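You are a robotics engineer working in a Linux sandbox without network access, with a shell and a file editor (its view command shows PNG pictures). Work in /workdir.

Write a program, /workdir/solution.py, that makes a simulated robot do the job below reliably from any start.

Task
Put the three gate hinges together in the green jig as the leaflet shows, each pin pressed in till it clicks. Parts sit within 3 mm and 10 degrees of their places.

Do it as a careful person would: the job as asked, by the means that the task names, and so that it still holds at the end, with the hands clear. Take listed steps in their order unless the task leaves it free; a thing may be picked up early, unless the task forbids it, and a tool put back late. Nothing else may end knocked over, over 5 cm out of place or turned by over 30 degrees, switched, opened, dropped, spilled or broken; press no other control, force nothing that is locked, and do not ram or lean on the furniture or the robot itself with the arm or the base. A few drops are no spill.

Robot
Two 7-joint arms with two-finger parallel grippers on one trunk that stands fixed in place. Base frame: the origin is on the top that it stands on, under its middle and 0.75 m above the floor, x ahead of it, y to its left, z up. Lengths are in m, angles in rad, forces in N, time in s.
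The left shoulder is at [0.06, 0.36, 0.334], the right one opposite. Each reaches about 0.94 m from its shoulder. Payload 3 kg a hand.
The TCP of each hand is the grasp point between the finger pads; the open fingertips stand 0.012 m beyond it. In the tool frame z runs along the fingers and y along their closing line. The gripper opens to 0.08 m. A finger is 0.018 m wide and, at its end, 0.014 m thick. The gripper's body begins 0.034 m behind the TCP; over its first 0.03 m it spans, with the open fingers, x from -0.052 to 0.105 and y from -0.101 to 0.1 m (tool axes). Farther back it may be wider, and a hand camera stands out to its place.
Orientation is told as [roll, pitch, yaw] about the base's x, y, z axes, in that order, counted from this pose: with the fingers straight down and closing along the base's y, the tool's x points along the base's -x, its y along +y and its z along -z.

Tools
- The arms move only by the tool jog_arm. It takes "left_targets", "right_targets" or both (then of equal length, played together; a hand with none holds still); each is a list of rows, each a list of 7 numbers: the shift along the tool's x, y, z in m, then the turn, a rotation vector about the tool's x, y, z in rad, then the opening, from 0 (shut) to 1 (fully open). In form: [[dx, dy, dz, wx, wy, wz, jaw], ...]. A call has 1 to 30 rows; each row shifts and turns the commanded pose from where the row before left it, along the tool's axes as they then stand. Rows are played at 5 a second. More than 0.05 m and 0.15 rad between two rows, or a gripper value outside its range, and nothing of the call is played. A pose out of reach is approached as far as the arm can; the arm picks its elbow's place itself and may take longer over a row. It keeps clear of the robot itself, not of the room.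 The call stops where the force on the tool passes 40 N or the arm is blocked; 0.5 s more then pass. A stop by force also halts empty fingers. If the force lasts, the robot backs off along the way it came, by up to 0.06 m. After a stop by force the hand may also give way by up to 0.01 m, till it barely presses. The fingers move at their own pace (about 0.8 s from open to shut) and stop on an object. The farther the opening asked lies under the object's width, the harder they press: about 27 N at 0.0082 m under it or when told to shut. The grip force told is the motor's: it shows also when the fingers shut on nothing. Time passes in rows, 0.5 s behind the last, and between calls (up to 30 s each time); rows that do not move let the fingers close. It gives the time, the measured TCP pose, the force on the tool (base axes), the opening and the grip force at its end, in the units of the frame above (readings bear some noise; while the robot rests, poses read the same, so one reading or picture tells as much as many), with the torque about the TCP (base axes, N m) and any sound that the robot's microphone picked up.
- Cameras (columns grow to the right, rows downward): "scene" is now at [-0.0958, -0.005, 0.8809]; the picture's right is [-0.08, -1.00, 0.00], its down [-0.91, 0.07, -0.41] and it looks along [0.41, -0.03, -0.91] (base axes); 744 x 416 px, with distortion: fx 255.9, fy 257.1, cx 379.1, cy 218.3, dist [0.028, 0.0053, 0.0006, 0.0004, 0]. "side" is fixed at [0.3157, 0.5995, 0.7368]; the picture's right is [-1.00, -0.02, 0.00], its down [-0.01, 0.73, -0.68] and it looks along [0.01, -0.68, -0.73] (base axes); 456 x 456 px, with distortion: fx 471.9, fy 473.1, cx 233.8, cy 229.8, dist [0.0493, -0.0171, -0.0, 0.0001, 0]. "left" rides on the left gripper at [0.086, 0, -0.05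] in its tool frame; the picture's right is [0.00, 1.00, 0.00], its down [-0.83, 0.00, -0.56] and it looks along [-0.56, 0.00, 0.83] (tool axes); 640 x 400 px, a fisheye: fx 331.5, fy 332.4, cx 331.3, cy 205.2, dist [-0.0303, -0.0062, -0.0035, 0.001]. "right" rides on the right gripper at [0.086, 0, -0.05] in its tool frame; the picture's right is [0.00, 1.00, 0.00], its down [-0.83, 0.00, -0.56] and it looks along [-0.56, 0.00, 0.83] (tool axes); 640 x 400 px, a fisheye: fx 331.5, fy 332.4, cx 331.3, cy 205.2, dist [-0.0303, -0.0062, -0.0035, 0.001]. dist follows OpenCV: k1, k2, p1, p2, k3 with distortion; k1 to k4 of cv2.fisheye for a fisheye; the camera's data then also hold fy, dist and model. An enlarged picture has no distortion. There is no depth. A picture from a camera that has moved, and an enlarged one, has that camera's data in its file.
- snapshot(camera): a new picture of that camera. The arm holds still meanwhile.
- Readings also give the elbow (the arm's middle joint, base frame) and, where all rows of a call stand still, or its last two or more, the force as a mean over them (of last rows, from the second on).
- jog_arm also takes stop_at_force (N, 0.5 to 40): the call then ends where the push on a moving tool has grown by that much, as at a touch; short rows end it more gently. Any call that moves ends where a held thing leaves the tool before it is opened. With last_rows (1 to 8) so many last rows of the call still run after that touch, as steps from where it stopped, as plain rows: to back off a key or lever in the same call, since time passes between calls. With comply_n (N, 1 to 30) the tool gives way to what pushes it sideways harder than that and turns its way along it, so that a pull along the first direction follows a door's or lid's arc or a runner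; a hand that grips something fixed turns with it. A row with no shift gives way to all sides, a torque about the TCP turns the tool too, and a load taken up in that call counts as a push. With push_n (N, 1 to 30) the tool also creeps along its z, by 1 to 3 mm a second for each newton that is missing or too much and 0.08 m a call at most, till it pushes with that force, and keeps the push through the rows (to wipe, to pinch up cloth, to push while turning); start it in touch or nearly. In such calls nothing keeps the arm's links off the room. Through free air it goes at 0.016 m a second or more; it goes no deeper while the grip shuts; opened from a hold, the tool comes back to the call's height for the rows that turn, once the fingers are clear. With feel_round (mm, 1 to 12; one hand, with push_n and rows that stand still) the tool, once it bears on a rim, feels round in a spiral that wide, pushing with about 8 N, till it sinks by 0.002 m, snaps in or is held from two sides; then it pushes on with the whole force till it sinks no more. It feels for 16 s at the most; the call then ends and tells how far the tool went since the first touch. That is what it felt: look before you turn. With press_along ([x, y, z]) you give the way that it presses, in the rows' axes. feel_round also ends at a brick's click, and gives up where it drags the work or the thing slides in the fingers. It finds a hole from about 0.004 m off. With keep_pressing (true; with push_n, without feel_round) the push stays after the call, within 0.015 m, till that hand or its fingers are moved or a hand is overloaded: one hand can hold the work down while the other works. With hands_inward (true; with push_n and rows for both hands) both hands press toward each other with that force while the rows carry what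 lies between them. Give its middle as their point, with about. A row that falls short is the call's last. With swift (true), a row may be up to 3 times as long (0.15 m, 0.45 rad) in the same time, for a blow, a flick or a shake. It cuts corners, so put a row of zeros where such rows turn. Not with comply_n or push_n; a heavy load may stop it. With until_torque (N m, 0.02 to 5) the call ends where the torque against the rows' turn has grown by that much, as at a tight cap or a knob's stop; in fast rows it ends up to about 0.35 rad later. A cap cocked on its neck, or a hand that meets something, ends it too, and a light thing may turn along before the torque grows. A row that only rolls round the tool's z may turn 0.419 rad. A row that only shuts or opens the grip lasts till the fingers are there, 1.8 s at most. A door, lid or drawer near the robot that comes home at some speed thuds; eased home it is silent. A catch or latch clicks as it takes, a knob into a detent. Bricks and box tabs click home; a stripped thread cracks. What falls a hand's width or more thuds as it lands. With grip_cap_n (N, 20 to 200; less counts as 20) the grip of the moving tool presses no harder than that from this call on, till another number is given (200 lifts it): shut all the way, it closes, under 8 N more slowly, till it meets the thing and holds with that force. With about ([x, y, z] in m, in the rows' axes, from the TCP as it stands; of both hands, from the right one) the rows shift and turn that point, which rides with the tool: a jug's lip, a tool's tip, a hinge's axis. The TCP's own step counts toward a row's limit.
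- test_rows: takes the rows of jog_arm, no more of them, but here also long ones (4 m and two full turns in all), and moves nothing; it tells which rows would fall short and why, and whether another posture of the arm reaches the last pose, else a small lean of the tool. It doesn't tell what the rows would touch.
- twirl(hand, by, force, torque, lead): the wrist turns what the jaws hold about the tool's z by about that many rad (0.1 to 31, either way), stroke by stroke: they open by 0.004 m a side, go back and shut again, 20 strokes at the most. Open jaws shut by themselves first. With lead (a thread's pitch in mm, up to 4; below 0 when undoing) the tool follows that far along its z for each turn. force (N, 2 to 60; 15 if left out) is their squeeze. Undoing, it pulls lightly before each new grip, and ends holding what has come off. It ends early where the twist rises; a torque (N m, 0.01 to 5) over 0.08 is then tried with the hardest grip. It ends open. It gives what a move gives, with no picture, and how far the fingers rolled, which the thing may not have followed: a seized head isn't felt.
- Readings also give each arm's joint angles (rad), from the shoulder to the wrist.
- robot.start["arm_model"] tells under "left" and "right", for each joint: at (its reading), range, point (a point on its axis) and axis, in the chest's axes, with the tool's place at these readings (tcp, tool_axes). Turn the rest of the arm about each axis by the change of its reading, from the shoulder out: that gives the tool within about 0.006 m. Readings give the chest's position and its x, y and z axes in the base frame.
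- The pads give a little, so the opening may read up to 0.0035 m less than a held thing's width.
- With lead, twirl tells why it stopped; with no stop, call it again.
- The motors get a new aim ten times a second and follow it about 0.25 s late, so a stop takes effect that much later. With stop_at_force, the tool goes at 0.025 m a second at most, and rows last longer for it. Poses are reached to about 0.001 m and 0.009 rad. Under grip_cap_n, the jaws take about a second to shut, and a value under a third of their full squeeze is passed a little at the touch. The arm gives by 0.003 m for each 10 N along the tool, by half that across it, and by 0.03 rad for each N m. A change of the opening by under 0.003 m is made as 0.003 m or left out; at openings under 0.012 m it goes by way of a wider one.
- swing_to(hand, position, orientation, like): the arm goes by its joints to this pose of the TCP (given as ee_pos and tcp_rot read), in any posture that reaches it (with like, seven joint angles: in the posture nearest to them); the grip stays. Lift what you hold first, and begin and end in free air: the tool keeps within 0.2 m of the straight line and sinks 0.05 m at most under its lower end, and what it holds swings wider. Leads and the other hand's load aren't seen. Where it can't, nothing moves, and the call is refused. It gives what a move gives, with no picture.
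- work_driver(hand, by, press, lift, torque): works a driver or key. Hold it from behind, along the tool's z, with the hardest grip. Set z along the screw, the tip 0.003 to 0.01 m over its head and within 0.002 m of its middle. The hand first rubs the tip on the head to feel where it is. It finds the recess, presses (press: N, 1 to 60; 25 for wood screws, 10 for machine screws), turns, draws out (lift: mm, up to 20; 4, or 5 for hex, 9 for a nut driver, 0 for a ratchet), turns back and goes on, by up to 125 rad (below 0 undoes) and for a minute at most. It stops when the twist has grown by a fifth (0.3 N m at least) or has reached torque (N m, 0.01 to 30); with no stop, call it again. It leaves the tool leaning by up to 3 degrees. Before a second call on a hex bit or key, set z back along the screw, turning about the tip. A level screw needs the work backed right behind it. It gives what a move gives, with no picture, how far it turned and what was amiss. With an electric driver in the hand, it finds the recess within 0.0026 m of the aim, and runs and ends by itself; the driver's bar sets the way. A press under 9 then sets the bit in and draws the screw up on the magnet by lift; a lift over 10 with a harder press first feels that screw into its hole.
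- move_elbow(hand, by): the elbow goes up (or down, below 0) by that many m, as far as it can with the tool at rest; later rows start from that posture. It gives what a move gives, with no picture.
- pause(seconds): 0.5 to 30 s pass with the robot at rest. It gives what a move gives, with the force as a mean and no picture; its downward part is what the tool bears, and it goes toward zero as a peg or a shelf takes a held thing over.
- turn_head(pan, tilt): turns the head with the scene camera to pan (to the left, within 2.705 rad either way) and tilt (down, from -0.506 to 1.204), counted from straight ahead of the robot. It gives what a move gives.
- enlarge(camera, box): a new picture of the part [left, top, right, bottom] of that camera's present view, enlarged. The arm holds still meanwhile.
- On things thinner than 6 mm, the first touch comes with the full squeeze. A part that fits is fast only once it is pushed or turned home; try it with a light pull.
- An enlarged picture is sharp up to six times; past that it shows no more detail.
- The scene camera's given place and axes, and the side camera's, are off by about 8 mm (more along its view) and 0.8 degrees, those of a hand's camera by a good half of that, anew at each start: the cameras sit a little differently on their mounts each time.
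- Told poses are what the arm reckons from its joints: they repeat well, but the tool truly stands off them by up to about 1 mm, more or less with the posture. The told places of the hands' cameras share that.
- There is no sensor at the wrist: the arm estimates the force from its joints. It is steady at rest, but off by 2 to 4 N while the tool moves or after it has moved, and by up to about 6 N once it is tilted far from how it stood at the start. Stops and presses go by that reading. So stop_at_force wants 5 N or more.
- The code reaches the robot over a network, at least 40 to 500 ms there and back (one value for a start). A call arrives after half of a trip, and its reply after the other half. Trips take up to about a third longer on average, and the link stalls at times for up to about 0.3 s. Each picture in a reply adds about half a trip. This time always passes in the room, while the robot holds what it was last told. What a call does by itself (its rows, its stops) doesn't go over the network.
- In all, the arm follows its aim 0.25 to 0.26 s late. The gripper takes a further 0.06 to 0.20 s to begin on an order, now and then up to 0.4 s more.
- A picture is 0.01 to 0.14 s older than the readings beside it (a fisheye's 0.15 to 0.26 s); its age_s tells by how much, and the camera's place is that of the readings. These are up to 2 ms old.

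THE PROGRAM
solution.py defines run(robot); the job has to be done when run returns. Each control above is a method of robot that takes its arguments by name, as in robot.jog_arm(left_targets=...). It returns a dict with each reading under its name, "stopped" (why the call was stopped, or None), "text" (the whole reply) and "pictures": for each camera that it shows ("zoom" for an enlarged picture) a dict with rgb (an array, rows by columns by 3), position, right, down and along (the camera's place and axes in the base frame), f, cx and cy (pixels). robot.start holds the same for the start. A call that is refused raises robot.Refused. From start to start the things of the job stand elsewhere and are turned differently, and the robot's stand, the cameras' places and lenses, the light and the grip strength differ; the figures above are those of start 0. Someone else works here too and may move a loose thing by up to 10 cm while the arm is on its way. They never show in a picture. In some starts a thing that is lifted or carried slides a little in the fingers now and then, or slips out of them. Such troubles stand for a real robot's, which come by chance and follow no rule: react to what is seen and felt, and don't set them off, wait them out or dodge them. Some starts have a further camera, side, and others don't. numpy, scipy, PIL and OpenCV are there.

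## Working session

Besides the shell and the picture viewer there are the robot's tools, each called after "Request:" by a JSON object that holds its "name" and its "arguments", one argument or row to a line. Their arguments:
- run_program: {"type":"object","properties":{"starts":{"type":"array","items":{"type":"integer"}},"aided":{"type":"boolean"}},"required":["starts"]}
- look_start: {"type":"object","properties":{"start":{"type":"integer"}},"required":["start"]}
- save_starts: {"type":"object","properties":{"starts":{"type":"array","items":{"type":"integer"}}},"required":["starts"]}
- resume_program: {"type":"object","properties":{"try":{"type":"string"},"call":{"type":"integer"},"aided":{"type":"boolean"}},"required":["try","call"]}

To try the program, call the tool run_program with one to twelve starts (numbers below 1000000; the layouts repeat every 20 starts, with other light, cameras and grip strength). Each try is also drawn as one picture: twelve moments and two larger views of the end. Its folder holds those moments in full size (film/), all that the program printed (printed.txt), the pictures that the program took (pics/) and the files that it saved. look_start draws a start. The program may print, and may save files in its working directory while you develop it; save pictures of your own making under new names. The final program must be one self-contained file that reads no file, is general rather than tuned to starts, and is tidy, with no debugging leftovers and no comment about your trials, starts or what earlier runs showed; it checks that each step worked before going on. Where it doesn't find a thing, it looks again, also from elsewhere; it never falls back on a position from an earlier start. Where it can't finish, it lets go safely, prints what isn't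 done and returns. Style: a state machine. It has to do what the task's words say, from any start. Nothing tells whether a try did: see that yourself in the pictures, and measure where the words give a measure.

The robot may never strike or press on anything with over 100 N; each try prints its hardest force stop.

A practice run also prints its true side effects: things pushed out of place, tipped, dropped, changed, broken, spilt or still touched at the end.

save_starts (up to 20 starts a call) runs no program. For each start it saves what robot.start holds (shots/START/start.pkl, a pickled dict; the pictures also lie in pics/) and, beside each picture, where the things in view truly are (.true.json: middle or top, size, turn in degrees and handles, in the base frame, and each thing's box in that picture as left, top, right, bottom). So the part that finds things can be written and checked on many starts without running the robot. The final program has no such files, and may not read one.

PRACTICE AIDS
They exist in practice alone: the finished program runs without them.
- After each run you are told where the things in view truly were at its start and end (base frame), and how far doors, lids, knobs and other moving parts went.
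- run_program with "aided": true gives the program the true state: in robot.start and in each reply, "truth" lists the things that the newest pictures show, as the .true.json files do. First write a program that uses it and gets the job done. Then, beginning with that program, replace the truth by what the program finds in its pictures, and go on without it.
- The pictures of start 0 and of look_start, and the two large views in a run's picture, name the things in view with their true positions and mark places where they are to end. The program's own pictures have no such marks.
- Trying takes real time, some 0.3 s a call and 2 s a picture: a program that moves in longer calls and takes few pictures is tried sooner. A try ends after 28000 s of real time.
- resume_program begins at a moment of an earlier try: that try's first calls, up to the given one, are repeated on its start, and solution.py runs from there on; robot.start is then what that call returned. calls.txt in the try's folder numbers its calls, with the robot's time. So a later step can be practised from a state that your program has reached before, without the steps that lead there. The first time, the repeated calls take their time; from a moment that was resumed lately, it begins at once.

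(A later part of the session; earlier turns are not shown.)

```bash
cd /workdir && cat src/a_head.py src/b_geom.py src/c_kin.py src/d_space.py src/e_rig.py
```

```text
"""Assemble three lift-off gate hinges in their jig."""

from collections import namedtuple
from enum import Enum, auto
from itertools import product

import cv2
import numpy as np
from scipy.ndimage import gaussian_filter1d, maximum_filter1d, minimum_filter1d
from scipy.optimize import least_squares, linear_sum_assignment
from scipy.spatial.transform import Rotation

HANDS = ("left", "right")
OTHER = {"left": "right", "right": "left"}
UP = np.array([0.0, 0.0, 1.0])
MM = 0.001


# ---------------------------------------------------------------- poses

POINTING_DOWN = np.diag([-1.0, 1.0, -1.0])


def unit(v):
    return v / (np.linalg.norm(v, axis=-1, keepdims=True) + 1e-12)


def wrap(angle):
    return (angle + np.pi) % (2 * np.pi) - np.pi


def turn(rotvec):
    return Rotation.from_rotvec(rotvec).as_matrix()


def about_z(angle):
    return turn(np.multiply.outer(angle, UP))


def transposed(m):
    return np.swapaxes(m, -1, -2)


def pose(place=(0, 0, 0), axes=np.eye(3)):
    result = np.eye(4)
    result[:3, :3], result[:3, 3] = axes, place
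    return result


def standing(x, y, z, yaw=0.0):
    return pose((x, y, z), about_z(yaw))


def tool_down(place, yaw, pitch=0.0):
    return pose(place, about_z(yaw) @ POINTING_DOWN @ turn((0, pitch, 0)))


def shifted(frame, by):
    return pose(by) @ frame


def inverse(frame):
    return np.linalg.inv(frame)


def apply(frame, points):
    return np.asarray(points) @ frame[:3, :3].T + frame[:3, 3]


def yaw_of(frame):
    return np.arctan2(frame[1, 0], frame[0, 0])


def lean_of(frame):
    return np.arccos(np.clip(frame[2, 2], -1, 1))


def difference(a, b):
    """Shift and turn that lead from pose a to pose b, in the outer axes."""
    return np.r_[b[:3, 3] - a[:3, 3], Rotation.from_matrix(b[:3, :3] @ a[:3, :3].T).as_rotvec()]


def apart(a, b):
    """The level distance between two frames."""
    return np.linalg.norm(a[:2, 3] - b[:2, 3])


def nudged(frame, step):
    """The pose shifted and turned about its own origin, in the outer axes."""
    return pose(frame[:3, 3] + step[:3], turn(step[3:]) @ frame[:3, :3])


# ---------------------------------------------------------------- arm model

LINK_A = (0, 0, 0, 0.0825, -0.0825, 0, 0.088)
LINK_D = (0.333, 0, 0.316, 0, 0.384, 0, 0)
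LINK_TWIST = turn(np.outer((0, -1, 1, 1, -1, 1, 1), (np.pi / 2, 0, 0)))
TOOL_LENGTH = 0.207
ARM_FOOT = {"left": np.array([0.06, 0.36, 0.001]), "right": np.array([0.06, -0.36, 0.001])}
JOINT_SIGN = {"left": np.array([-1, 1, -1, -1, -1, -1, -1]), "right": np.array([1, 1, 1, -1, 1, -1, 1])}
JOINT_ZERO = {"left": np.array([0, 0, 0, 0, 0, np.pi, -np.pi / 4]),
              "right": np.array([0, 0, 0, 0, 0, np.pi, np.pi / 4])}
JOINT_LOW = np.array([-2.862, -1.727, -2.862, 0.105, -2.862, -0.575, -3.647])
JOINT_HIGH = np.array([2.862, 1.727, 2.862, 3.036, 2.862, 3.124, 2.076])

# Balls (x, y, z, radius) that cover the seven links and the gripper's body.
LINK_BALLS = (
    [(0, -.075, 0, .055), (0, -.03, 0, .058), (0, -.04, -.06, .055), (0, -.015, -.11, .057), (0, 0, -.16, .057)],
    [(0, 0, .03, .058), (0, 0, .075, .055), (0, -.06, .04, .055), (0, -.11, .015, .057), (0, -.16, 0, .057)],
    [(0, 0, -.1, .057), (.02, .01, -.055, .055), (.0825, .06, 0, .053), (.0825, .025, 0, .055)],
    [(0, 0, .025, .055), (0, 0, .06, .053), (-.0825, .1, 0, .056), (-.06, .055, .015, .054)],
    [(0, 0, -.22, .056), (0, .035, -.18, .045), (0, .07, -.13, .036), (0, .085, -.09, .034),
     (0, .09, -.05, .036), (0, .08, 0, .048), (0, .04, 0, .048)],
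    [(0, 0, .005, .049), (.045, 0, .005, .047), (.088, .04, 0, .043), (.088, -.01, 0, .045)],
    [(0, 0, .075, .044), (.04, .04, .083, .026), (.058, .058, .083, .022)],
    [(0, y, -.088, .031) for y in (-.074, -.037, 0, .037, .074)]
    + [(0, y, -.058, .024) for y in (-.08, -.053, -.027, 0, .027, .053, .08)]
    + [(0, -.091, -.046, .014), (0, .091, -.046, .014), (-.029, 0, -.058, .024), (.029, 0, -.058, .024)]
    + [(.096, -.012, -.045, .009), (.096, .012, -.045, .009), (.093, 0, -.064, .02), (.06, 0, -.075, .018)],
)
BALL_LINK = np.array([link for link, balls in enumerate(LINK_BALLS, 1) for _ in balls])
BALLS = np.array([ball for balls in LINK_BALLS for ball in balls])


def link_frames(hand, joints):
    """Frames of the foot, the links and the tool, for each row of joint angles."""
    angles = np.atleast_2d(joints) * JOINT_SIGN[hand] + JOINT_ZERO[hand]
    frames = np.tile(pose(ARM_FOOT[hand]), (len(angles), 9, 1, 1))
    step = np.tile(np.eye(4), (len(angles), 1, 1))
    for i, twist in enumerate(LINK_TWIST):
        step[:, :3, :3] = twist @ about_z(angles[:, i])
        step[:, :3, 3] = twist @ (LINK_A[i], 0, LINK_D[i])
        frames[:, i + 1] = frames[:, i] @ step
    frames[:, 8] = frames[:, 7] @ standing(0, 0, TOOL_LENGTH, np.pi - JOINT_ZERO[hand][6])
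    return frames


def postures(hand, tool, count=72):
    """Joint angles that put the tool at a pose, sampled along the last joint."""
    sign, zero = JOINT_SIGN[hand], JOINT_ZERO[hand]
    t7 = np.linspace(JOINT_LOW[6], JOINT_HIGH[6], count) * sign[6] + zero[6]
    axes6 = tool[:3, :3] @ about_z(zero[6] - np.pi) @ transposed(LINK_TWIST[6] @ about_z(t7))
    wrist = tool[:3, 3] - TOOL_LENGTH * tool[:3, 2] - LINK_A[6] * axes6[:, :, 0]
    back = np.einsum("nji,nj->ni", axes6, ARM_FOOT[hand] + LINK_D[0] * UP - wrist)
    upper, fore = np.hypot(LINK_D[2], LINK_A[3]), np.hypot(LINK_D[4], LINK_A[3])
    cosine = (upper ** 2 + fore ** 2 - (back ** 2).sum(1)) / (2 * upper * fore)
    t4 = (np.arccos(np.clip(cosine, -1, 1)) - np.pi
          - np.arctan2(LINK_A[3], LINK_D[2]) - np.arctan2(LINK_A[3], LINK_D[4]))
    elbow = LINK_TWIST[3] @ about_z(t4)
    shoulder = np.einsum("nji,j->ni", elbow, (-LINK_A[3], 0, -LINK_D[2])) - (LINK_A[4], LINK_D[4], 0)
    sine = back[:, 2] / shoulder[:, 0]
    reached = (np.abs(cosine) < 1) & (np.abs(sine) < 1)
    middle, found = (JOINT_LOW + JOINT_HIGH) / 2, []
    first = np.arcsin(np.clip(sine, -1, 1))
    for t5 in (first, np.pi - first):
        t6 = np.arctan2(shoulder[:, 1], shoulder[:, 0] * np.cos(t5)) - np.arctan2(back[:, 1], back[:, 0])
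        axes3 = axes6 @ transposed(elbow @ LINK_TWIST[4] @ about_z(t5) @ LINK_TWIST[5] @ about_z(t6))
        for side in (1, -1):
            t1 = np.arctan2(side * axes3[:, 1, 2], side * axes3[:, 0, 2])
            t2 = side * np.arccos(np.clip(axes3[:, 2, 2], -1, 1))
            t3 = np.arctan2(side * axes3[:, 2, 1], -side * axes3[:, 2, 0])
            joints = wrap((np.stack([t1, t2, t3, t4, t5, t6, t7], 1) - zero) * sign - middle) + middle
            found.append(joints[reached & (joint_room(joints) > 0)])
    return np.concatenate(found)


def joint_room(joints):
    return np.minimum(joints - JOINT_LOW, JOINT_HIGH - joints).min(-1)


def glide(hand, joints, goals):
    """Postures along straight tool moves (one goal for each row of joints), by least joint motion."""
    joints = np.atleast_2d(joints)
    goals = np.broadcast_to(goals, (len(joints), 4, 4))

    def gap(tools):
        twist = Rotation.from_matrix(goals[:, :3, :3] @ transposed(tools[:, :3, :3])).as_rotvec()
        return np.c_[goals[:, :3, 3] - tools[:, :3, 3], twist]

    steps = 2 + int((np.abs(gap(link_frames(hand, joints)[:, 8])) / ((0.01,) * 3 + (0.1,) * 3)).max())
    track = [joints]
    for left in [*range(steps, 0, -1), 1]:
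        frames = link_frames(hand, track[-1])
        axes = frames[:, 1:8, :3, 2] * JOINT_SIGN[hand][:, None]
        rates = np.concatenate([np.cross(axes, frames[:, 8:, :3, 3] - frames[:, 1:8, :3, 3]), axes], 2)
        weights = np.linalg.solve(transposed(rates) @ rates + 1e-6 * np.eye(6), gap(frames[:, 8])[..., None] / left)
        track.append(track[-1] + (rates @ weights)[..., 0])
    return np.stack(track, 1)


# ---------------------------------------------------------------- free space

SELF_PAIRS = np.nonzero((BALL_LINK[:, None] <= 2) & (BALL_LINK[None] >= 5)
                        | (BALL_LINK[:, None] == 5) & (BALLS[:, None, 2] < -0.1) & (BALL_LINK[None] == 8))
MOVING = BALL_LINK >= 3
GAP_ROBOT, GAP_THINGS, GAP_JOINT = 0.023, 0.004, 0.04

# The robot keeps a wide sleeve round each forearm free of the other arm and of the head's mast.
SLEEVE = np.array([(0, 0, z, 0.122) for z in (0, -0.06, -0.12, -0.19, -0.26)])
FOOT_DRUM, FOOT_RADIUS = (0.052, 0.36, 0.124), 0.094
MAST = np.linspace((0, 0, 0.1, -0.006), (-0.07, 0, 0.6, -0.006), 10)


def block(frame, low, high):
    """An obstacle: a box between two corners in the given frame."""
    low, high = np.array(low, float), np.array(high, float)
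    return frame @ pose((low + high) / 2), (high - low) / 2


FIXTURES = [
    block(pose(), (-0.11, -0.024, 0), (0.074, 0.024, 0.097)),
    block(pose(), (-0.05, -0.05, 0), (0.05, 0.05, 0.05)),
    block(pose((0, 0, 0.09), turn((0, -0.14, 0))), (-0.025, -0.025, 0), (0.025, 0.025, 0.9)),
    block(pose((-0.1, 0, 0.9)), (-0.08, -0.1, -0.08), (0.08, 0.1, 0.1)),
]


def finger_balls(opening):
    return np.array([(0, side * (opening / 2 + out), z, radius) for side in (-1, 1)
                     for out, z, radius in ((.007, -.001, .009), (.009, -.012, .011), (.016, -.025, .013))])


def ball_places(frames, links, balls):
    frames = frames[:, links]
    return np.einsum("nkij,kj->nki", frames[..., :3, :3], balls[:, :3]) + frames[..., :3, 3]


def box_gaps(places, radii, boxes):
    """Least distance between balls and boxes, for each row of places."""
    least = np.full(len(places), np.inf)
    for frame, half in boxes:
        outside = np.abs((places - frame[:3, 3]) @ frame[:3, :3]) - half
        gaps = np.linalg.norm(np.maximum(outside, 0), axis=2) + np.minimum(outside.max(2), 0) - radii
        least = np.minimum(least, gaps.min(1))
    return least


def ball_gaps(places, radii, balls):
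    """Least distance between moving balls and fixed ones, for each row of places."""
    squares = (places ** 2).sum(2)[..., None] + (balls[:, :3] ** 2).sum(1) - 2 * places @ balls[:, :3].T
    return ((np.sqrt(np.abs(squares)) - balls[:, 3]).min(2) - radii).min(1)


def foot_gaps(places, radii):
    """Least distance between balls and the drums that the robot keeps free round the feet of its arms."""
    out = np.hypot(places[..., 0] - FOOT_DRUM[0], np.abs(places[..., 1]) - FOOT_DRUM[1]) - FOOT_RADIUS
    return (np.hypot(np.maximum(out, 0), np.maximum(places[..., 2] - FOOT_DRUM[2], 0)) - radii).min(1)


class Space:
    """Where one arm may go while the other stands still; without other_joints, as if that were away.

    extra are the balls that ride on the tool: its fingers and its load. A bolder arm goes nearer to things."""

    def __init__(self, hand, other_joints, boxes, extra, boldness=3.0):
        self.hand, self.boxes, self.extra, self.boldness = hand, FIXTURES + boxes, extra, boldness
        self.other = MAST
        if other_joints is not None:
            frames = link_frames(OTHER[hand], other_joints)
            links, balls = np.r_[BALL_LINK, [5] * len(SLEEVE), 8], np.r_[BALLS, SLEEVE, [(0, 0, 0, 0.06)]]
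            self.other = np.r_[MAST, np.c_[ball_places(frames, links, balls)[0], balls[:, 3]]]

    def slack(self, joints):
        """How much more room than needed each posture leaves (below 0: too little)."""
        joints = np.atleast_2d(joints)
        frames = link_frames(self.hand, joints)
        places, radii = ball_places(frames, BALL_LINK, BALLS), BALLS[:, 3]
        a, b = SELF_PAIRS
        own = (np.linalg.norm(places[:, a] - places[:, b], axis=2) - radii[a] - radii[b]).min(1)
        feet = foot_gaps(places[:, MOVING], radii[MOVING])
        places = np.concatenate([places[:, MOVING], ball_places(frames, [8] * len(self.extra), self.extra)], 1)
        radii = np.r_[radii[MOVING], self.extra[:, 3]]
        arms = ball_gaps(places, radii, self.other)
        sleeve = ball_gaps(ball_places(frames, [5] * len(SLEEVE), SLEEVE), SLEEVE[:, 3], self.other)
        things = np.minimum(box_gaps(places, radii, self.boxes), (places[..., 2] - radii).min(1))
        return np.min([np.min([own, feet, arms, sleeve], axis=0) - GAP_ROBOT, self.boldness * (things - GAP_THINGS),
                       0.25 * (joint_room(joints) - GAP_JOINT)], axis=0)

    def route(self, start, goal, tries=900):
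        """Postures between which the joints may move straight; None where there is no way."""
        ends = np.array([start, goal])
        end_slack = self.slack(ends)
        end_tools = link_frames(self.hand, ends)[:, 8, :3, 3]

        def clear(way):
            away = np.linalg.norm(link_frames(self.hand, way)[:, None, 8, :3, 3] - end_tools, axis=2)
            wanted = np.minimum((end_slack - 0.002 + 0.1 * away).min(1), 0.012)
            return (self.slack(way) >= wanted).all()

        def straight(a, b):
            way = np.linspace(a, b, 3 + int(np.abs(b - a) @ (12, 12, 12, 12, 6, 6, 4)))
            return clear(way[1::4]) and clear(way)

        def length(way):
            return (np.linalg.norm(np.diff(way, axis=0) * (1, 1, 1, 1, .6, .6, .3), axis=1) + 0.1).sum()

        if straight(start, goal):
            return [goal]
        random, trees, ways = np.random.default_rng(0), ([[start]], [[goal]]), []
        for attempt in range(tries):
            via = start + (goal - start) * random.uniform() + random.normal(size=7) * random.uniform(0.05, 0.25 + attempt / tries)
            if not clear(via[None]):
                continue
            links = []
            for tree in trees:
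                nearest = tree[:1] + sorted(tree[1:], key=lambda way: length([way[-1], via]))[:3]
                link = next((way + [via] for way in nearest if straight(way[-1], via)), None)
                if link:
                    tree.append(link)
                    links.append(link)
            if len(links) == 2:
                ways.append(links[0] + links[1][-2::-1])
            if len(ways) >= 8:
                break
        if not ways:
            return None
        way, i = min(ways, key=length), 1
        while i < len(way) - 1:
            if straight(way[i - 1], way[i + 1]):
                del way[i]
            else:
                i += 1
        return way[1:]


# ---------------------------------------------------------------- robot

FULL_OPENING = 0.08
REST_POSTURES = np.array([(a, -0.45, heading - a, 2.0, 0, 1.55, 0)
                          for a, heading in ((0, 0), (.3, 0), (-.3, 0), (.6, 0), (-.6, 0), (1., 0), (-1., 0))])


class Trouble(Exception):
    """A step did not go as intended."""


class Slipped(Trouble):
    """The part is no longer between the fingers."""


def clicked(reply):
    return any(sound in str(reply.get("heard")) for sound in ("snap", "click"))


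class Rig:
    """The two arms, moved in the base frame."""

    def __init__(self, robot):
        self.robot, self.reading = robot, robot.start
        self.aim = {hand: FULL_OPENING for hand in HANDS}

    def call(self, tool, **arguments):
        try:
            reply = getattr(self.robot, tool)(**arguments)
        except self.robot.Refused as refusal:
            raise Trouble(f"{tool} was refused: {refusal}") from None
        if "left_ee_pos" in reply:
            self.reading = reply
        if "left the tool" in (reply["stopped"] or ""):
            raise Slipped("the part slipped out of the fingers")
        return reply

    def tool(self, hand):
        axes = Rotation.from_euler("xyz", self.reading[hand + "_tcp_rot"]).as_matrix()
        return pose(self.reading[hand + "_ee_pos"], axes @ POINTING_DOWN)

    def joints(self, hand):
        return np.array(self.reading[hand + "_joint angles"])

    def opening(self, hand):
        return self.reading[hand + "_gripper_width"]

    def play(self, hand, rows, tool="jog_arm", **options):
        jaw = float(np.clip(self.aim[hand] / FULL_OPENING, 0, 1))
        return self.call(tool, **{hand + "_targets": [[*map(float, row), jaw] for row in rows]}, **options)

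    def rows(self, hand, goals, strides):
        """Rows, no longer than the strides, that lead the tool straight from pose to pose."""
        tool, rows = self.tool(hand), []
        for goal, stride in zip(goals, np.broadcast_to(strides, len(goals))):
            gap = difference(tool, goal)
            count = 1 + int(max(np.linalg.norm(gap[:3]) / stride, np.linalg.norm(gap[3:]) / 0.1))
            axes = turn(np.outer(np.arange(count) / count, gap[3:])) @ tool[:3, :3]
            rows.extend(np.c_[gap[:3] @ axes, gap[3:] @ axes] / count)
            tool = goal
        return rows

    def jog(self, hand, *goals, strides=0.01, **options):
        return self.play(hand, self.rows(hand, goals, strides), **options)

    def reaches(self, hand, goal):
        return "fall short" not in self.play(hand, self.rows(hand, [goal], 0.02), "test_rows")["text"]

    def push_down(self, hand, force):
        """Press straight down with a force; tells whether something clicked."""
        down = -UP @ self.tool(hand)[:3, :3]
        return clicked(self.play(hand, np.zeros((8, 6)), push_n=force, press_along=down.tolist()))

    def set_opening(self, hand, opening):
        self.aim[hand] = opening
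        self.play(hand, np.zeros((1, 6)))

    def swing(self, hand, joints):
        """Move the joints straight to a posture, in pieces short enough for the robot to accept.

        Gives how far the joints ended from it."""
        way = np.linspace(self.joints(hand), joints, 25)
        tools = link_frames(hand, way)[:, 8]
        done, end = 0, len(way) - 1
        while done < end:
            places = tools[done:end + 1, :3, 3]
            stray = np.linalg.norm(places - np.linspace(places[0], places[-1], len(places)), axis=1).max()
            if stray > 0.15 or places[:, 2].min() < places[[0, -1], 2].min() - 0.035:
                end -= 1
                continue
            angles = Rotation.from_matrix(tools[end, :3, :3] @ POINTING_DOWN).as_euler("xyz")
            try:
                reply = self.call("swing_to", hand=hand, position=tools[end, :3, 3].tolist(),
                                  orientation=angles.tolist(), like=way[end].tolist())
            except Trouble as trouble:
                if isinstance(trouble, Slipped) or end == done + 1 or np.abs(way[end] - way[done]).max() < 0.25:
                    raise
                end = done + max(1, (end - done) // 3)
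                continue
            if reply["stopped"]:
                raise Trouble(reply["stopped"])
            done, end = end, len(way) - 1
        return np.abs(self.joints(hand) - joints).max()
```

```bash
cd /workdir && cat src/f_shape.py src/h_sight.py src/h_sweep.py
```

```text
# ---------------------------------------------------------------- shapes

class Shape:
    """The edges and the solid pieces of a thing, in its own frame.

    Seen side on, rings show as short strokes: they get fewer points then, and the sides of rods get more."""

    def __init__(self, side_on=False):
        self.edges, self.solids, self.rods, self.balls = [], [], [], []
        self.ring_thinning, self.side_count = (3, 28) if side_on else (1, 12)

    def line(self, a, b, count=12):
        a, b = np.array(a, float), np.array(b, float)
        self.edges.append(np.c_[np.linspace(a, b, count + 2)[1:-1], np.tile(unit(b - a), (count, 1))])

    def frame(self, corners, count=12):
        for a, b in zip(corners, np.roll(corners, 1, 0)):
            self.line(a, b, count)

    def ring(self, radius, z, centre=(0, 0), gap=0.0, count=48):
        count //= self.ring_thinning
        angle = gap + (np.arange(count) + 0.5) * 2 * (np.pi - gap) / count
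        out = np.c_[np.cos(angle), np.sin(angle), 0 * angle]
        self.edges.append(np.c_[(*centre, z) + radius * out, np.cross(UP, out)])

    def slab(self, low, high):
        middle, half = np.add(high, low) / 2, np.subtract(high, low) / 2
        self.solids.append(lambda p: (np.abs(p - middle) - half).max(-1))

    def rod(self, radius, low, high, centre=(0, 0), bore=-1.0, outlined=True):
        def distance(p):
            out = np.hypot(p[..., 0] - centre[0], p[..., 1] - centre[1])
            return np.max([out - radius, bore - out, low - p[..., 2], p[..., 2] - high], axis=0)
        self.solids.append(distance)
        if outlined:
            self.rods.append((radius, low, high, np.array(centre)))

    def ball(self, radius, z):
        self.solids.append(lambda p: np.linalg.norm(p - z * UP, axis=-1) - radius)
        self.balls.append((radius, z * UP))

    def outline(self, eye):
        """Points and directions of the edges, with the silhouettes seen from eye."""
        extra = Shape()
        for radius, low, high, centre in self.rods:
            dx, dy = eye[:2] - centre
            spread = np.arccos(min(1.0, radius / np.hypot(dx, dy)))
            for angle in np.arctan2(dy, dx) + np.array([-spread, spread]):
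                side = centre + radius * np.array([np.cos(angle), np.sin(angle)])
                extra.line((*side, low), (*side, high), self.side_count)
        for radius, centre in self.balls:
            toward, near = unit(eye - centre), radius / np.linalg.norm(eye - centre)
            across = unit(np.cross(toward, (0.01, 0.02, 1)))
            out = turn(np.outer(np.arange(40) * np.pi / 20, toward)) @ across
            extra.edges.append(np.c_[centre + radius * (near * toward + np.sqrt(1 - near ** 2) * out), np.cross(toward, out)])
        edges = np.concatenate(self.edges + extra.edges)
        return edges[:, :3], edges[:, 3:]

    def hides(self, points, eye, margin):
        """Which points lie behind this shape, grown by margin."""
        steps = np.geomspace(0.001, 0.16, 44)
        rays = points[:, None] + steps[:, None] * unit(eye - points)[:, None]
        hidden = np.zeros(len(points), bool)
        for distance in self.solids:
            hidden |= (distance(rays) < margin).any(1)
        return hidden


# ---------------------------------------------------------------- fitting shapes to pictures

DIRECTIONS = 12


def camera_pose(picture):
    axes = Rotation.from_matrix(np.array([picture[k] for k in ("right", "down", "along")], float).T)
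    return pose(picture["position"], axes.as_matrix())


def sample(image, pixels):
    pixels = np.asarray(pixels, np.float32)
    return cv2.remap(image, pixels[..., 0], pixels[..., 1], cv2.INTER_LINEAR, borderMode=cv2.BORDER_REPLICATE)


def edge_maps(image):
    """For each direction of an edge's normal, how clearly each pixel shows such an edge (0 to 1)."""
    image = cv2.GaussianBlur(np.sqrt(image + 10), (0, 0), 0.6)
    gx, gy = (cv2.Sobel(image, cv2.CV_32F, 1 - i, i, scale=1 / 8) for i in range(2))
    xx, xy, yy = (gx * gx).sum(2), (gx * gy).sum(2), (gy * gy).sum(2)
    size = np.sqrt(xx + yy) + 1e-6
    clear = size / (size + 0.08 + cv2.blur(size, (7, 7)))
    angle = np.arange(DIRECTIONS, dtype=np.float32)[:, None, None] * np.float32(np.pi / DIRECTIONS)
    along = (xx * np.cos(angle) ** 2 + xy * np.sin(2 * angle) + yy * np.sin(angle) ** 2) / size ** 2
    return clear * (along ** 6 - 0.15)


class View:
    """A picture from a hand camera, with the pose that the arm reckons for it."""

    def __init__(self, picture, told_mount, mount, opening):
        self.image = np.asarray(picture["rgb"], np.float32)
        self.tool = camera_pose(picture) @ inverse(told_mount)
        self.mount, self.opening = mount, opening
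        self.focal = np.array([picture["f"], picture.get("fy", picture["f"])])
        self.centre = np.array([picture["cx"], picture["cy"]])
        self.fisheye = picture["dist"] if picture.get("model") == "fisheye" else None
        self.size = np.array(self.image.shape[1::-1])

    @property
    def camera(self):
        return self.tool @ self.mount

    def pixels(self, points):
        """Where points, given in the camera's frame, show in the picture."""
        if self.fisheye is None:
            return points[..., :2] / np.maximum(points[..., 2:], 1e-3) * self.focal + self.centre
        out = np.linalg.norm(points[..., :2], axis=-1, keepdims=True) + 1e-9
        angle = np.arctan2(out, points[..., 2:])
        bent = angle * np.polyval([*self.fisheye[::-1], 1], angle ** 2)
        return points[..., :2] * bent / out * self.focal + self.centre

    def holds(self, pixels, border=3):
        return ((pixels > border) & (pixels < self.size - 1 - border)).all(-1)


class Trace:
    """The edges of a shape that a view shows, if the shape stands at a given frame."""

    def __init__(self, view, shape, frame, screens):
        self.view = view
        camera = view.camera
        eye = apply(inverse(frame), camera[:3, 3])
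        points, ways = shape.outline(eye)
        local = inverse(camera) @ frame
        shown = np.flatnonzero(view.holds(view.pixels(apply(local, points))))
        shown = shown[~shape.hides(points[shown], eye, -0.1 * MM)]
        for other, place in [*screens, (gripper_shape(view.opening), view.tool)]:
            into = inverse(place) @ frame
            shown = shown[~other.hides(apply(into, points[shown]), apply(into, eye), 0.0)]
        self.shown, self.points, self.ways = shown, points[shown], ways[shown]
        self.scale = view.focal[0] / np.median(np.linalg.norm(points - eye, axis=1))

    def pixels(self, local):
        return self.view.pixels(apply(local, self.points))

    def normals(self, local):
        way = self.view.pixels(apply(local, self.points + 0.1 * MM * self.ways)) - self.pixels(local)
        return unit(way[:, ::-1] * (1, -1))

    def offsets(self, local, reach):
        """How far across each edge point the picture shows an edge (pixels), and how clearly."""
        if not len(self.points):
            return np.zeros(0), np.zeros(0)
        pixels, normals = self.pixels(local), self.normals(local)
        reach = max(reach * self.scale, 0.9)
        pace = max(1.0, reach / 6)
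        steps = pace * np.arange(-int(2.5 * reach / pace) - 5, int(2.5 * reach / pace) + 6)
        across = pixels[:, None] + steps[:, None] * normals[:, None]
        along = normals[:, None, ::-1] * (1, -1) * max(0.8, 0.2 * MM * self.scale)
        profile = sum(sample(self.view.image, across + k * along) for k in range(-2, 3)) / 5
        profile = gaussian_filter1d(profile, 1.0, axis=1, mode="nearest")
        slope = np.linalg.norm(np.gradient(profile, axis=1), axis=2) / np.sqrt(profile.mean(2) + 10)
        before, at, after = slope[:, :-2], slope[:, 1:-1], slope[:, 2:]
        floor = minimum_filter1d(slope, 9, axis=1)[:, 1:-1]
        rise = (at - floor) * ((at > before) & (at >= after))
        clear = rise ** 2 / (rise ** 2 + (0.1 + 0.15 * maximum_filter1d(slope, 9, axis=1)[:, 1:-1]) ** 2)
        places = steps[1:-1] + pace * np.clip((after - before) / (4 * at - 2 * before - 2 * after + 1e-9), -1, 1)
        best = np.arange(len(pixels)), (clear * np.exp(-0.5 * (places / reach) ** 2)).argmax(1)
        return places[best], clear[best]


def settle(traces, locals_of, values, spreads, reaches=(0.8 * MM, 0.5 * MM, 0.3 * MM, 0.2 * MM)):
    """Adjust values till the traces lie on edges; locals_of(values) gives their frames in the cameras.

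    Values are expected within spreads of zero. Gives them with the share of edge points that is borne out."""
    values = np.array(values, float)
    for reach in reaches:
        rows, gaps, weights, widths = [], [], [], []
        trials = [locals_of(values + step) for step in np.diag(np.full(len(values), 1e-5))]
        for i, (trace, local) in enumerate(zip(traces, locals_of(values))):
            gap, clear = trace.offsets(local, reach)
            moves = np.stack([trace.pixels(trial[i]) for trial in trials], 2) - trace.pixels(local)[..., None]
            rows.append(np.einsum("ni,nij->nj", trace.normals(local), moves) / 1e-5 / trace.scale)
            gaps.append(gap / trace.scale)
            weights.append(clear)
            widths.append(np.full(len(gap), 0.6 / trace.scale))
        rows, gaps, weights, widths = map(np.concatenate, (rows, gaps, weights, widths))
        step = np.zeros(len(values))
        for narrowing in (1.0, 0.7, 0.5, 0.5):
            width = np.maximum(reach * narrowing, widths)
            weight = weights / (1 + ((gaps - rows @ step) / width) ** 2) ** 2 / (4 * width) ** 2
            normal = rows.T @ (weight[:, None] * rows) + np.diag(spreads ** -2.0)
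            step = np.linalg.solve(normal, rows.T @ (weight * gaps) - values / spreads ** 2)
        values = values + step
    borne = weights * np.exp(-0.5 * ((gaps - rows @ step) / np.maximum(0.15 * MM, widths)) ** 2)
    return values, borne.sum() / max(len(borne), 30)


def likely_shifts(traces, locals_of, spreads, grain, count):
    """The few sets of values, within about twice their spreads, that best lay the traces on edges."""
    origin, random, tables = np.zeros(len(spreads)), np.random.default_rng(0), []
    trials = [locals_of(step * 0.1) for step in np.diag(spreads)]
    for i, (trace, local) in enumerate(zip(traces, locals_of(origin))):
        shrink = min(1.0, 1 / (grain * trace.scale))
        maps = edge_maps(cv2.resize(trace.view.image, None, fx=shrink, fy=shrink, interpolation=cv2.INTER_AREA))
        normals, pixels = trace.normals(local), trace.pixels(local)
        layer = np.round(np.arctan2(normals[:, 1], normals[:, 0]) * DIRECTIONS / np.pi).astype(int) % DIRECTIONS
        moves = np.stack([trace.pixels(trial[i]) - pixels for trial in trials]) * 10 * shrink
        tables.append((np.pad(maps, ((0, 0), (1, 1), (1, 1))), layer, (pixels + 0.5) * shrink + 1, moves))

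    def merits(shifts):
        total = 0.0
        for maps, layer, pixels, moves in tables:
            places = (pixels + np.tensordot(shifts, moves, 1)).astype(int)
            columns, rows = np.clip(places[..., 0], 0, maps.shape[2] - 1), np.clip(places[..., 1], 0, maps.shape[1] - 1)
            total = total + maps[layer, rows, columns].sum(1)
        return total / max(30, sum(len(table[1]) for table in tables)) - 0.004 * (shifts ** 2).sum(1)

    moves = np.concatenate([table[3] for table in tables], 1).reshape(len(spreads), -1)
    metric = moves @ moves.T / max(1, moves.shape[1] / 2)
    blur = np.linalg.cholesky(np.linalg.inv(metric + np.eye(len(spreads))))
    shifts = random.normal(size=(4000, len(spreads))) * random.uniform(0.3, 1.5, (4000, 1))
    for keep, wander in ((200, 2.0), (100, 1.0), (60, 0.5)):
        shifts = shifts[np.argsort(-merits(shifts))[:keep]]
        near = np.repeat(shifts, 10, 0)
        shifts = np.r_[shifts, near + wander * random.normal(size=near.shape) @ blur.T]
    found = []
    for shift in shifts[np.argsort(-merits(shifts))]:
        if len(found) < count and all((shift - other) @ metric @ (shift - other) > 1 for other in found):
            found.append(shift)
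    return [shift * spreads for shift in found]


def locate(views, shape, frame, spreads, screens=(), axes=np.eye(3), grain=0.7 * MM):
    """The frame near the given one in which the views best show the shape, and how well they do (0 to 1).

    spreads tell how far off it may be: three shifts along, then three turns about, the given axes."""
    spreads, basis = np.maximum(spreads, 1e-6), np.kron(np.eye(2), axes)

    def placed(values):
        return nudged(frame, basis @ values)

    def locals_of(values):
        return [inverse(view.camera) @ placed(values) for view in views]

    def traces_at(values):
        return [Trace(view, shape, placed(values), screens) for view in views]

    origin = np.zeros(6)
    traces = traces_at(origin)
    if sum(len(trace.points) for trace in traces) < 10:
        return frame, 0.0
    fits = [settle(traces_at(values), locals_of, values, spreads)
            for values in likely_shifts(traces, locals_of, spreads, grain, 4)]
    fits.append(settle(traces, locals_of, origin, spreads))
    values, _ = max(fits, key=lambda fit: fit[1] - 0.004 * ((fit[0] / spreads) ** 2).sum())
    values, share = settle(traces_at(values), locals_of, values, spreads, (0.3 * MM, 0.2 * MM, 0.2 * MM))
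    return placed(values), share


# ---------------------------------------------------------------- searching the top

WORK_AREA = np.array([(0.04, -0.62), (0.58, 0.54)])


def around(place, reach):
    return np.clip([place[:2] - reach, place[:2] + reach], *WORK_AREA)


def grid(area, grain):
    x, y = (np.arange(low, high + grain, grain) for low, high in area.T)
    return np.stack(np.broadcast_arrays(x[:, None], y, 0.0), -1)


class Plan:
    """A view as it lies on the top when cast there from the camera, and its edges."""

    def __init__(self, view, grain, margin=0.12):
        self.view, self.eye, self.grain = view, view.camera[:3, 3], grain
        area = WORK_AREA + ((-margin,), (margin,))
        coarse = grid(area, 0.01)
        shown = coarse[self.project(coarse)[1], :2]
        area = np.array([shown.min(0) - 0.01, shown.max(0) + 0.01] if len(shown) else [area[0], area[0] + 0.03])
        self.corner, coarse = area[0], grid(area, 4 * grain)
        pixels, self.shown = self.project(grid(area, grain))
        eye, rays = view.mount[:3, 3], apply(inverse(view.tool), coarse.reshape(-1, 3)) - view.mount[:3, 3]
        hidden = gripper_shape(view.opening).hides(eye + 0.17 * unit(rays), eye, 0.003).reshape(coarse.shape[:2])
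        self.shown &= ~np.kron(hidden, np.ones((4, 4), bool))[:self.shown.shape[0], :self.shown.shape[1]]
        self.image = sample(cv2.GaussianBlur(view.image, (0, 0), 0.3 * max(1.0, grain * view.focal[0] / self.eye[2])), pixels)
        self.maps = edge_maps(self.image) * self.shown

    def project(self, places):
        points = apply(inverse(self.view.camera), places)
        pixels = self.view.pixels(points)
        return pixels, self.view.holds(pixels) & (unit(points)[..., 2] > 0.55)

    def cast(self, points):
        """Rows and columns of the plan on which points fall."""
        stretch = self.eye[2] / np.maximum(self.eye[2] - points[..., 2:], 0.02)
        return (self.eye[:2] + stretch * (points - self.eye)[..., :2] - self.corner) / self.grain

    def cells(self, points):
        cells = np.clip(self.cast(points) + 0.5, 0, np.array(self.shown.shape) - 1).astype(int)
        return cells[..., 0], cells[..., 1]

    def shows(self, points):
        return self.shown[self.cells(points)]

    def covers(self, area):
        places = grid(area, 0.02)
        return self.shows(np.r_[places, places + 0.06 * UP]).any()

    def layers(self, points, ways):
        """Which of the edge maps suits each edge point."""
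        way = self.cast(points + 0.1 * MM * ways) - self.cast(points)
        return np.round(np.arctan2(-way[..., 1], way[..., 0]) * DIRECTIONS / np.pi).astype(int) % DIRECTIONS

    def tally(self, shape, frame, dx, dy, most=100):
        """For the shape at each shift from frame: how well its edges are borne out, and what share is in sight."""
        eye = apply(inverse(frame), self.eye)
        points, ways = shape.outline(eye)
        seen = np.flatnonzero(~shape.hides(points, eye, -0.1 * MM))
        seen = seen[np.linspace(0, len(seen) - 1, min(most, len(seen))).astype(int)]
        places = apply(frame, points[seen])
        cells, layer = self.cast(places), self.layers(places, ways[seen] @ frame[:3, :3].T)
        rate = (self.cast(places + (1, 0, 0)) - cells)[:, :1]
        rows, columns = (np.clip(cells[:, i, None] + rate * shift + 0.5, 0, self.shown.shape[i] - 1).astype(int)
                         for i, shift in enumerate((dx, dy)))
        rows, columns = rows[:, :, None], columns[:, None]
        return self.maps[layer[:, None, None], rows, columns].mean(0), self.shown[rows[::5], columns[::5]].mean(0)


def sweep(plans, shape, rests, area, count, tile=0.09):
    """The likeliest frames of a shape that lies like one of the rests, shifted to anywhere in the area."""
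    grain, found = plans[0].grain, []
    xs, ys = (np.array_split(np.arange(low, high + 1e-6, grain), 1 + int((high - low) / tile)) for low, high in area.T)
    for x, y in product(xs, ys):
        middle = np.array([x.mean(), y.mean(), 0])
        near = [plan for plan in plans if plan.covers(np.array([(x[0], y[0]), (x[-1], y[-1])]) + ((-0.02,), (0.02,)))]
        for rest in rests if near else []:
            merit, sight = np.sum([plan.tally(shape, shifted(rest, middle), x - middle[0], y - middle[1]) for plan in near], 0)
            merit /= sight + 0.7
            peaks = np.argwhere(merit == cv2.dilate(merit, np.ones((7, 7))))
            for i, j in peaks[np.argsort(-merit[tuple(peaks.T)])[:3]]:
                found.append((merit[i, j], rest, (x[i], y[j], 0)))
    result = []
    for merit, rest, shift in sorted(found, key=lambda each: -each[0])[:60 * count]:
        frame = shifted(rest, shift)
        if len(result) < count and all(np.abs(difference(frame, other) / ((0.008,) * 3 + (0.5,) * 3)).max() > 1 for _, other in result):
            result.append((merit, frame))
    return result


def blade_yaws(plans, size, frame, count=2):
    """The likeliest directions of a blade whose barrel stands at the frame."""
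    yaws, edges = np.radians(np.arange(0, 360, 1.5)), np.concatenate(with_blade(Shape(), size).edges)
    points, ways = (edges[:, i:i + 3] @ transposed(about_z(yaws)) for i in (0, 3))
    points = points + frame[:3, 3]
    merit = sum(plan.maps[(plan.layers(points, ways), *plan.cells(points))].mean(1) for plan in plans)
    merit = merit / (0.7 + sum(plan.shows(points).mean(1) for plan in plans))
    peaks = np.flatnonzero(merit == maximum_filter1d(merit, 7, mode="wrap"))
    return yaws[peaks[np.argsort(-merit[peaks])[:count]]]


def confirm(plans, shape, frame, spreads, screens=()):
    """How well the views, each by itself, show a shape near a frame (0 to 1), and where they put it."""
    steps, weights, count = [np.zeros(6)], [1.0], 40
    for plan in plans:
        trace = Trace(plan.view, shape, frame, screens) if plan.covers(around(frame[:3, 3], 0.05)) else None
        if trace and len(trace.points) >= 20:
            into = inverse(plan.view.camera)
            step, share = settle([trace], lambda values: [into @ nudged(frame, values)], np.zeros(6), np.maximum(spreads, 1e-6))
            steps.append(step)
            weights.append(share * len(trace.points))
            count += len(trace.points)
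    return sum(weights) / count, nudged(frame, np.average(steps, 0, weights))


def green_plates(plans):
    """The likeliest frames of the jig's plate, each way round, by its colour alone."""
    grain, middle = 2.5 * MM, np.r_[WORK_AREA.mean(0), PLATE_TOP]
    places, found = grid(np.array([(-0.65, -0.65), (0.65, 0.65)]), grain), []
    green, sight = np.zeros((2, *places.shape[:2]), np.float32)
    for plan in plans:
        colour, shown = sample(plan.image, plan.cast(places + middle)[..., ::-1]) + 10, plan.shows(places + middle)
        green += shown * np.clip(1 - colour[..., ::2].max(2) / colour[..., 1], 0, 0.25)
        sight += shown
    green, size = green / np.maximum(sight, 1), (2 * JIG_HALF[::-1] / grain).astype(int) | 1
    for yaw in np.radians(np.arange(0, 180, 2)):
        turned = sample(green, (places @ about_z(yaw).T - places[0, 0])[..., 1::-1] / grain)
        merit = 2 * cv2.boxFilter(turned, -1, size, normalize=False) - cv2.boxFilter(turned, -1, size + 8, normalize=False)
        best = np.unravel_index(merit.argmax(), merit.shape)
        found.append((merit[best], *(middle + about_z(yaw) @ places[best])[:2], yaw))
    _, x, y, yaw = max(found)
    return [standing(x, y, 0, yaw + half_turn) for half_turn in (0, np.pi)]
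```

```bash
cd /workdir && cat src/i_pilot.py; cat dev.sh build.sh brief.sh harness2.py drop1.py; ls
```

```text
# ---------------------------------------------------------------- choosing postures and ways

Stance = namedtuple("Stance", "cost slack hand joints park tool")
LEAST_SLACK = -0.002


def stances(hand, now, tools, lift, boxes, opening):
    """Postures lift above any of the tool poses, from which the hand can go straight down to it; best first.

    now holds the present joint angles of both arms. The other arm is parked elsewhere where that helps."""
    found = [postures(hand, tool, 90) for tool in tools]
    goals, joints = np.repeat(tools, [len(rows) for rows in found], 0), np.concatenate(found)
    usable = (joint_room(joints) > GAP_JOINT) & (np.abs(joints[:, 0]) < 2.2)
    goals, joints, result = goals[usable], joints[usable], []
    effort = 0.02 * np.abs(joints - now[hand]).sum(1) + 0.12 * joints[:, 4] ** 2 + 2 * np.maximum(0, joints[:, 3] - 2.8)

    def cramp(slack):
        return 100 * np.maximum(0, 0.015 - slack) + 200 * np.maximum(0, 0.006 - slack)

    for index, park in enumerate([now[OTHER[hand]], *REST_POSTURES] if len(joints) else []):
        space = Space(hand, park, boxes, finger_balls(opening))
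        slack = space.slack(joints)
        best = np.argsort(effort + cramp(slack))[:30]
        best = best[slack[best] > LEAST_SLACK]
        if len(best):
            tracks = glide(hand, joints[best], pose(lift * UP) @ goals[best])
            slack = space.slack(tracks.reshape(-1, 7)).reshape(len(best), -1).min(1)
            haste = np.abs(np.diff(tracks, axis=1)).max((1, 2))
            costs = effort[best] + cramp(slack) + 3 * haste + 0.2 * (index > 0)
            result += [Stance(cost, room, hand, track[-1], park, goal)
                       for cost, room, track, goal, pace in zip(costs, slack, tracks, goals[best], haste)
                       if room > LEAST_SLACK and pace < 0.25]
        if any(stance.slack > 0.013 for stance in result):
            break
        if index == 0 and Space(hand, None, boxes, space.extra).slack(joints).max() < max(
                [LEAST_SLACK] + [stance.slack + 0.002 for stance in result]):
            break
    return sorted(result, key=lambda stance: stance.cost)


class Pilot:
    """Brings a hand from one place of work to the next."""

    def __init__(self, rig, bench):
        self.rig, self.bench = rig, bench
        self.load = {hand: np.zeros((0, 4)) for hand in HANDS}

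    def stances(self, hand, tools, lift=0.0, without=(), opening=FULL_OPENING):
        now = {each: self.rig.joints(each) for each in HANDS}
        return stances(hand, now, tools, lift, self.bench.boxes(without), opening)

    def travel(self, hand, joints):
        """Swing an arm to a posture, round the things and the other arm."""
        extra = np.r_[finger_balls(self.rig.opening(hand)), self.load[hand]]
        for _ in range(3):
            if np.abs(self.rig.joints(hand) - joints).max() < 0.03:
                return
            space = Space(hand, self.rig.joints(OTHER[hand]), self.bench.boxes(), extra, boldness=0.5)
            way = space.route(self.rig.joints(hand), joints)
            if way is None:
                raise Trouble(f"the {hand} arm has no free way")
            if all(self.rig.swing(hand, posture) < 0.25 or posture is way[-1] for posture in way):
                return
        raise Trouble(f"the {hand} arm does not follow its way")

    def take_up(self, choices):
        """Go to the first of the stances that the robot accepts."""
        trouble = Trouble("no posture reaches the place")
        for _ in range(5):
            if not choices:
                break
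            stance = choices[0]
            try:
                if Space(OTHER[stance.hand], self.rig.joints(stance.hand), [], finger_balls(FULL_OPENING)).slack(stance.park) < 0:
                    self.travel(stance.hand, REST_POSTURES[0])
                self.travel(OTHER[stance.hand], stance.park)
                self.travel(stance.hand, stance.joints)
                if self.rig.reaches(stance.hand, stance.tool):
                    self.rig.call("pause", seconds=0.5)
                    return stance
            except Slipped:
                raise
            except Trouble as error:
                trouble = error
            choices = [other for other in choices if np.abs(other.joints - stance.joints).max() > 0.3]
        raise trouble


class Eyes:
    """The hand cameras."""

    def __init__(self, rig):
        pictures = rig.robot.start["pictures"]
        self.rig, self.told = rig, {hand: inverse(rig.tool(hand)) @ camera_pose(pictures[hand]) for hand in HANDS}
        self.mount = dict(self.told)
        self.lens = {hand: self.view_of(hand, pictures[hand]) for hand in HANDS}

    def view_of(self, hand, picture):
        return View(picture, self.told[hand], self.mount[hand], self.rig.opening(hand))

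    def part_of(self, hand, box):
        return self.view_of(hand, self.rig.call("enlarge", camera=hand, box=[int(value) for value in box])["pictures"]["zoom"])

    def tiles(self, hand, side=150):
        """Enlarged views of the middle of the picture, above the fingers."""
        left = self.lens[hand].centre[0] - 1.5 * side
        return [self.part_of(hand, (left + i * side, j * side, left + (i + 1) * side, (j + 1) * side))
                for i, j in product(range(3), range(2))]

    def whole(self, hand):
        return self.view_of(hand, self.rig.call("snapshot", camera=hand)["pictures"][hand])

    def close(self, hand, points, margin=0.006):
        """An enlarged view of the points, with a margin round them."""
        lens = self.lens[hand]
        points = np.reshape(points, (-1, 1, 3)) + margin * np.r_[np.eye(3), -np.eye(3)]
        pixels = lens.pixels(apply(inverse(self.rig.tool(hand) @ self.mount[hand]), points.reshape(-1, 3)))
        low, high = np.clip(pixels.min(0), 0, lens.size), np.clip(pixels.max(0), 0, lens.size)
        half = np.clip((high - low).max() / 2, 54, lens.size.min() / 2)
        middle = np.clip((low + high) / 2, half, lens.size - half)
        return self.part_of(hand, (*(middle - half), *(middle + half)))
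#!/bin/bash
cd /workdir; ./build.sh src/[a-k]_*.py harness2.py "$@" harness.py && python3 -c "import solution"
#!/bin/bash
cd /workdir; cat "$@" > solution.py
#!/bin/bash
# compact story of a run: troubles, refusals, grips
for d in "$@"; do echo; echo "== $d"; grep -vE "^  \[|^-- (grasp|carry|insert|release|check|survey|calibrate|find_parts|park)|^# (see_|found|mount|calibrate|find_jig|<|miss.*True|check|listcomp)|^ *$|^real" $d/printed.txt | sed -e 's/===== //' -e 's/ \[[-0-9. ]*\] -\?[0-9]*$//' -e 's/# grip (.\(.\)[a-z]*., \([0-9]*\)) cost [0-9.]* slack /\1\2 s/' -e 's/ leaf//' | tr '\n' ';' | cut -c1-${W:-1500}; echo; done


# ---- development spy (not part of the final program)
KEEP_RGB=True; VERBOSE=True
def mm(d): return '[%s | %s]'%(' '.join('%.1f'%(v*1000) for v in d[:3]),' '.join('%.1f'%np.degrees(v) for v in d[3:]))
import sys as _sys
_locate=locate
def locate(views,shape,frame,*a,**k):
    f,q=_locate(views,shape,frame,*a,**k); who=_sys._getframe(1).f_code.co_name
    print('#',who,mm(difference(frame,f)),'q %.2f'%q); return f,q
def _traced(name):
    f=getattr(Job,name)
    def g(self):
        if name=='approach': print('=====',self.part.name,np.round(self.part.frame[:3,3],4),'%.0f'%np.degrees(yaw_of(self.part.frame)))
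        elif name!='next_part': print('--',name)
        return f(self)
    setattr(Job,name,g)
for _s in State:
    if _s is not State.DONE: _traced(_s.name.lower())
_cg=Job.choose_grip
def _choose(self):
    c=_cg(self); print('# grip',self.grip_name,'cost %.2f slack %.0f'%(self.grip.cost+c[0].cost,c[0].slack*1e3)); return c
Job.choose_grip=_choose
_so=share_out
def share_out(parts,found):
    r=_so(parts,found)
    for p,fits in zip(parts,found): print('# found',p.name,*(('%.2f'%r[p][0],np.round(r[p][1][:3,3],4),'%.0f'%np.degrees(yaw_of(r[p][1]))) if p in r else ()),np.round(sorted(-q for q,_ in fits)[:4],2)*-1)
    return r
_nt=Bench.note
def _note(self,p,f):
    _nt(self,p,f); print("# note",p.name,None if f is None else mm(difference(self.jig@p.seat,f)),p.seated)
Bench.note=_note
_lo=Job.lower
def _lower(self,*a):
    r=_lo(self,*a); print('# miss',mm(difference(self.goal,self.rig.tool(self.hand))),r); return r
Job.lower=_lower
_cal=Scout.calibrate
def _calibrate(self,h):
    _cal(self,h); d=inverse(self.eyes.told[h])@self.eyes.mount[h]; d=difference(np.eye(4),d)
    print('# mount',h,'[%s | %s]'%(' '.join('%.3f'%(v*1000) for v in d[:3]),' '.join('%.3f'%np.degrees(v) for v in d[3:])),'jig',self.bench.jig[:3,3],np.degrees(yaw_of(self.bench.jig)))
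Scout.calibrate=_calibrate

_rng=np.random.default_rng(int(abs(_sys.modules[__name__].__dict__.get('SEED',1))))
def _drop(self):
    rig,part,hand=self.rig,self.part,self.hand
    rng=np.random.default_rng(int(rig.reading['time_s']*10))
    tool=rig.tool(hand); mode='still' if rng.uniform()<.3 else 'moving'
    if mode=='moving':
        to=self.bench.jig@part.seat; d=(to[:3,3]-tool[:3,3])*(1,1,0)*rng.uniform(.3,.9)+rng.normal(size=3)*(.02,.02,0)
        try:
            T=shifted(tool,d-0.04*unit(d)+rng.uniform(0,.03)*UP)
            self.pilot.take_up(self.pilot.stances(hand,[pose(T[:3,3],about_z(a)@T[:3,:3]) for a in np.arange(8)*np.pi/4],opening=.04))
            rig.aim[hand]=self.grip.width+.012
            rig.play(hand,rig.rows(hand,[shifted(rig.tool(hand),.08*unit(d))],.025))
        except Trouble as e: print(e)
    rig.set_opening(hand,self.grip.width+.014)
    place=rig.tool(hand)[:3,3]; self.forget_load(); part.frame=None; part.seated=False
    self.back_off()
    print('# DROP',part.name,mode,place,'call',self.rig.robot.n)
    for aside,heading in ((0.04,0.4),(-0.04,-0.6)):
        h=self.scout.hover(HANDS,(max(place[0],.22),place[1]+aside),.3,heading); self.eyes.tiles(h)
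    print('# END',self.rig.robot.n)
    self.eyes.whole(h)
    part.dropped=True
    return State.NEXT_PART
Job.carry=_drop
def _next(self):
    for k in (0,4,8,11,3,7,1,5,9,6,2,10):
        part=self.bench.parts[k]
        if not hasattr(part,'dropped') and part.tries<1 and part.frame is not None:
            self.part=part; part.tries+=1; return State.APPROACH
    return State.PARK
Job.next_part=_next
bound.pkl
brief.sh
build.sh
cam0.py
core.py
dev.py
dev.sh
devlib.py
dimfit.py
dimfit2.py
dimshapes.py
drop1.py
drops.py
ed.py
exp1.py
exp1run.py
exp2run.py
exp3.py
exp4.py
exp5.py
go46.sh
harness.py
harness2.py
ims1.pkl
ims4.pkl
insp.txt
inspect0.py
job1.py
job2.py
kin.py
mont.py
near.pkl
o1.txt
o2.txt
offplan.py
pics
probe1.py
probe2.py
r_a.txt
r_b.txt
reach.py
reach2.py
runs
scan.py
shots
solution.py
src
src_v1
start0
swings.pkl
t1.py
t10.py
t11.py
t12.py
t13.py
t14.py
t15.py
t16.py
t17.py
t18.py
t19.py
t2.py
t20.py
t21.py
t22.py
t23.py
t24.py
t25.py
t26.py
t27.py
t28.py
t29.py
t3.py
t30.py
t31.py
t32.py
t33.py
t4.py
t40.py
t41.py
t42.py
t43.py
t44.py
t45.py
t46.py
t47.py
t5.py
t6.py
t7.py
t8.py
t9.py
truth.py
x1.py
xlib.py
xlib2.py
```

```bash
cd /workdir && cat harness.py && ./dev.sh && wc -l solution.py
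```

```text
import pickle as _pickle, time as _time
np.set_printoptions(precision=4, suppress=True, linewidth=200)
class _Spy:
    def __init__(s, robot):
        s._r = robot; s.start = robot.start; s.Refused = robot.Refused; s.log = [('start', {}, robot.start)]; s.n = 0
    def __getattr__(s, name):
        f = getattr(s._r, name)
        def g(**k):
            t = _time.time(); s.n += 1
            try: r = f(**k)
            except s.Refused as e:
                print('  [%d] %s REFUSED %s' % (s.n, name, e), {a: np.round(b, 3).tolist() for a, b in k.items() if a in ('like', 'position')}); s.log.append((name, k, {'refused': str(e), 'pictures': {}})); raise
            rr = dict(r); rr['pictures'] = {c: {a: (b if a != 'rgb' else cv2.imencode('.png', b)[1]) for a, b in p.items() if a != 'rgb' or KEEP_RGB} for c, p in r.get('pictures', {}).items()}
            s.log.append((name, k, rr))
            if 'left_ee_pos' in r:
                h = s.h = k.get('hand') or ('left' if 'left_targets' in k else 'right' if 'right_targets' in k else s.__dict__.get('h', 'right'))
                opts = {a: b for a, b in k.items() if 'targets' not in a and a not in ('hand', 'position', 'orientation', 'like', 'press_along')}
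                extra = [l.split('; the commanded pose')[0] for l in r['text'].split('\n') if not l.startswith(('left_', 'right_', 'chest', 'head', 'time_s', 'stops so far')) and 'joints allow' not in l]
                dq = ' dq %.2f' % np.abs(np.array(k['like']) - r[h + '_joint angles']).max() if 'like' in k else ''
                if VERBOSE or extra or r['stopped']:
                    print('  [%d] %.0fs %s %s %s p%s r%s F%s w%s%s %s' % (s.n, r['time_s'], name, h[0], opts or '', r[h + '_ee_pos'], r[h + '_tcp_rot'], r[h + '_force'], r[h + '_gripper_width'], dq, ' | '.join(extra)))
            return r
        return g
_run = run
def run(robot):
    spy = _Spy(robot); t = _time.time()
    try: _run(spy)
    finally:
        _pickle.dump(spy.log, open('log.pkl', 'wb')); print('real time %.0f s' % (_time.time() - t)); print(' ' * 2500)
1846 solution.py
```

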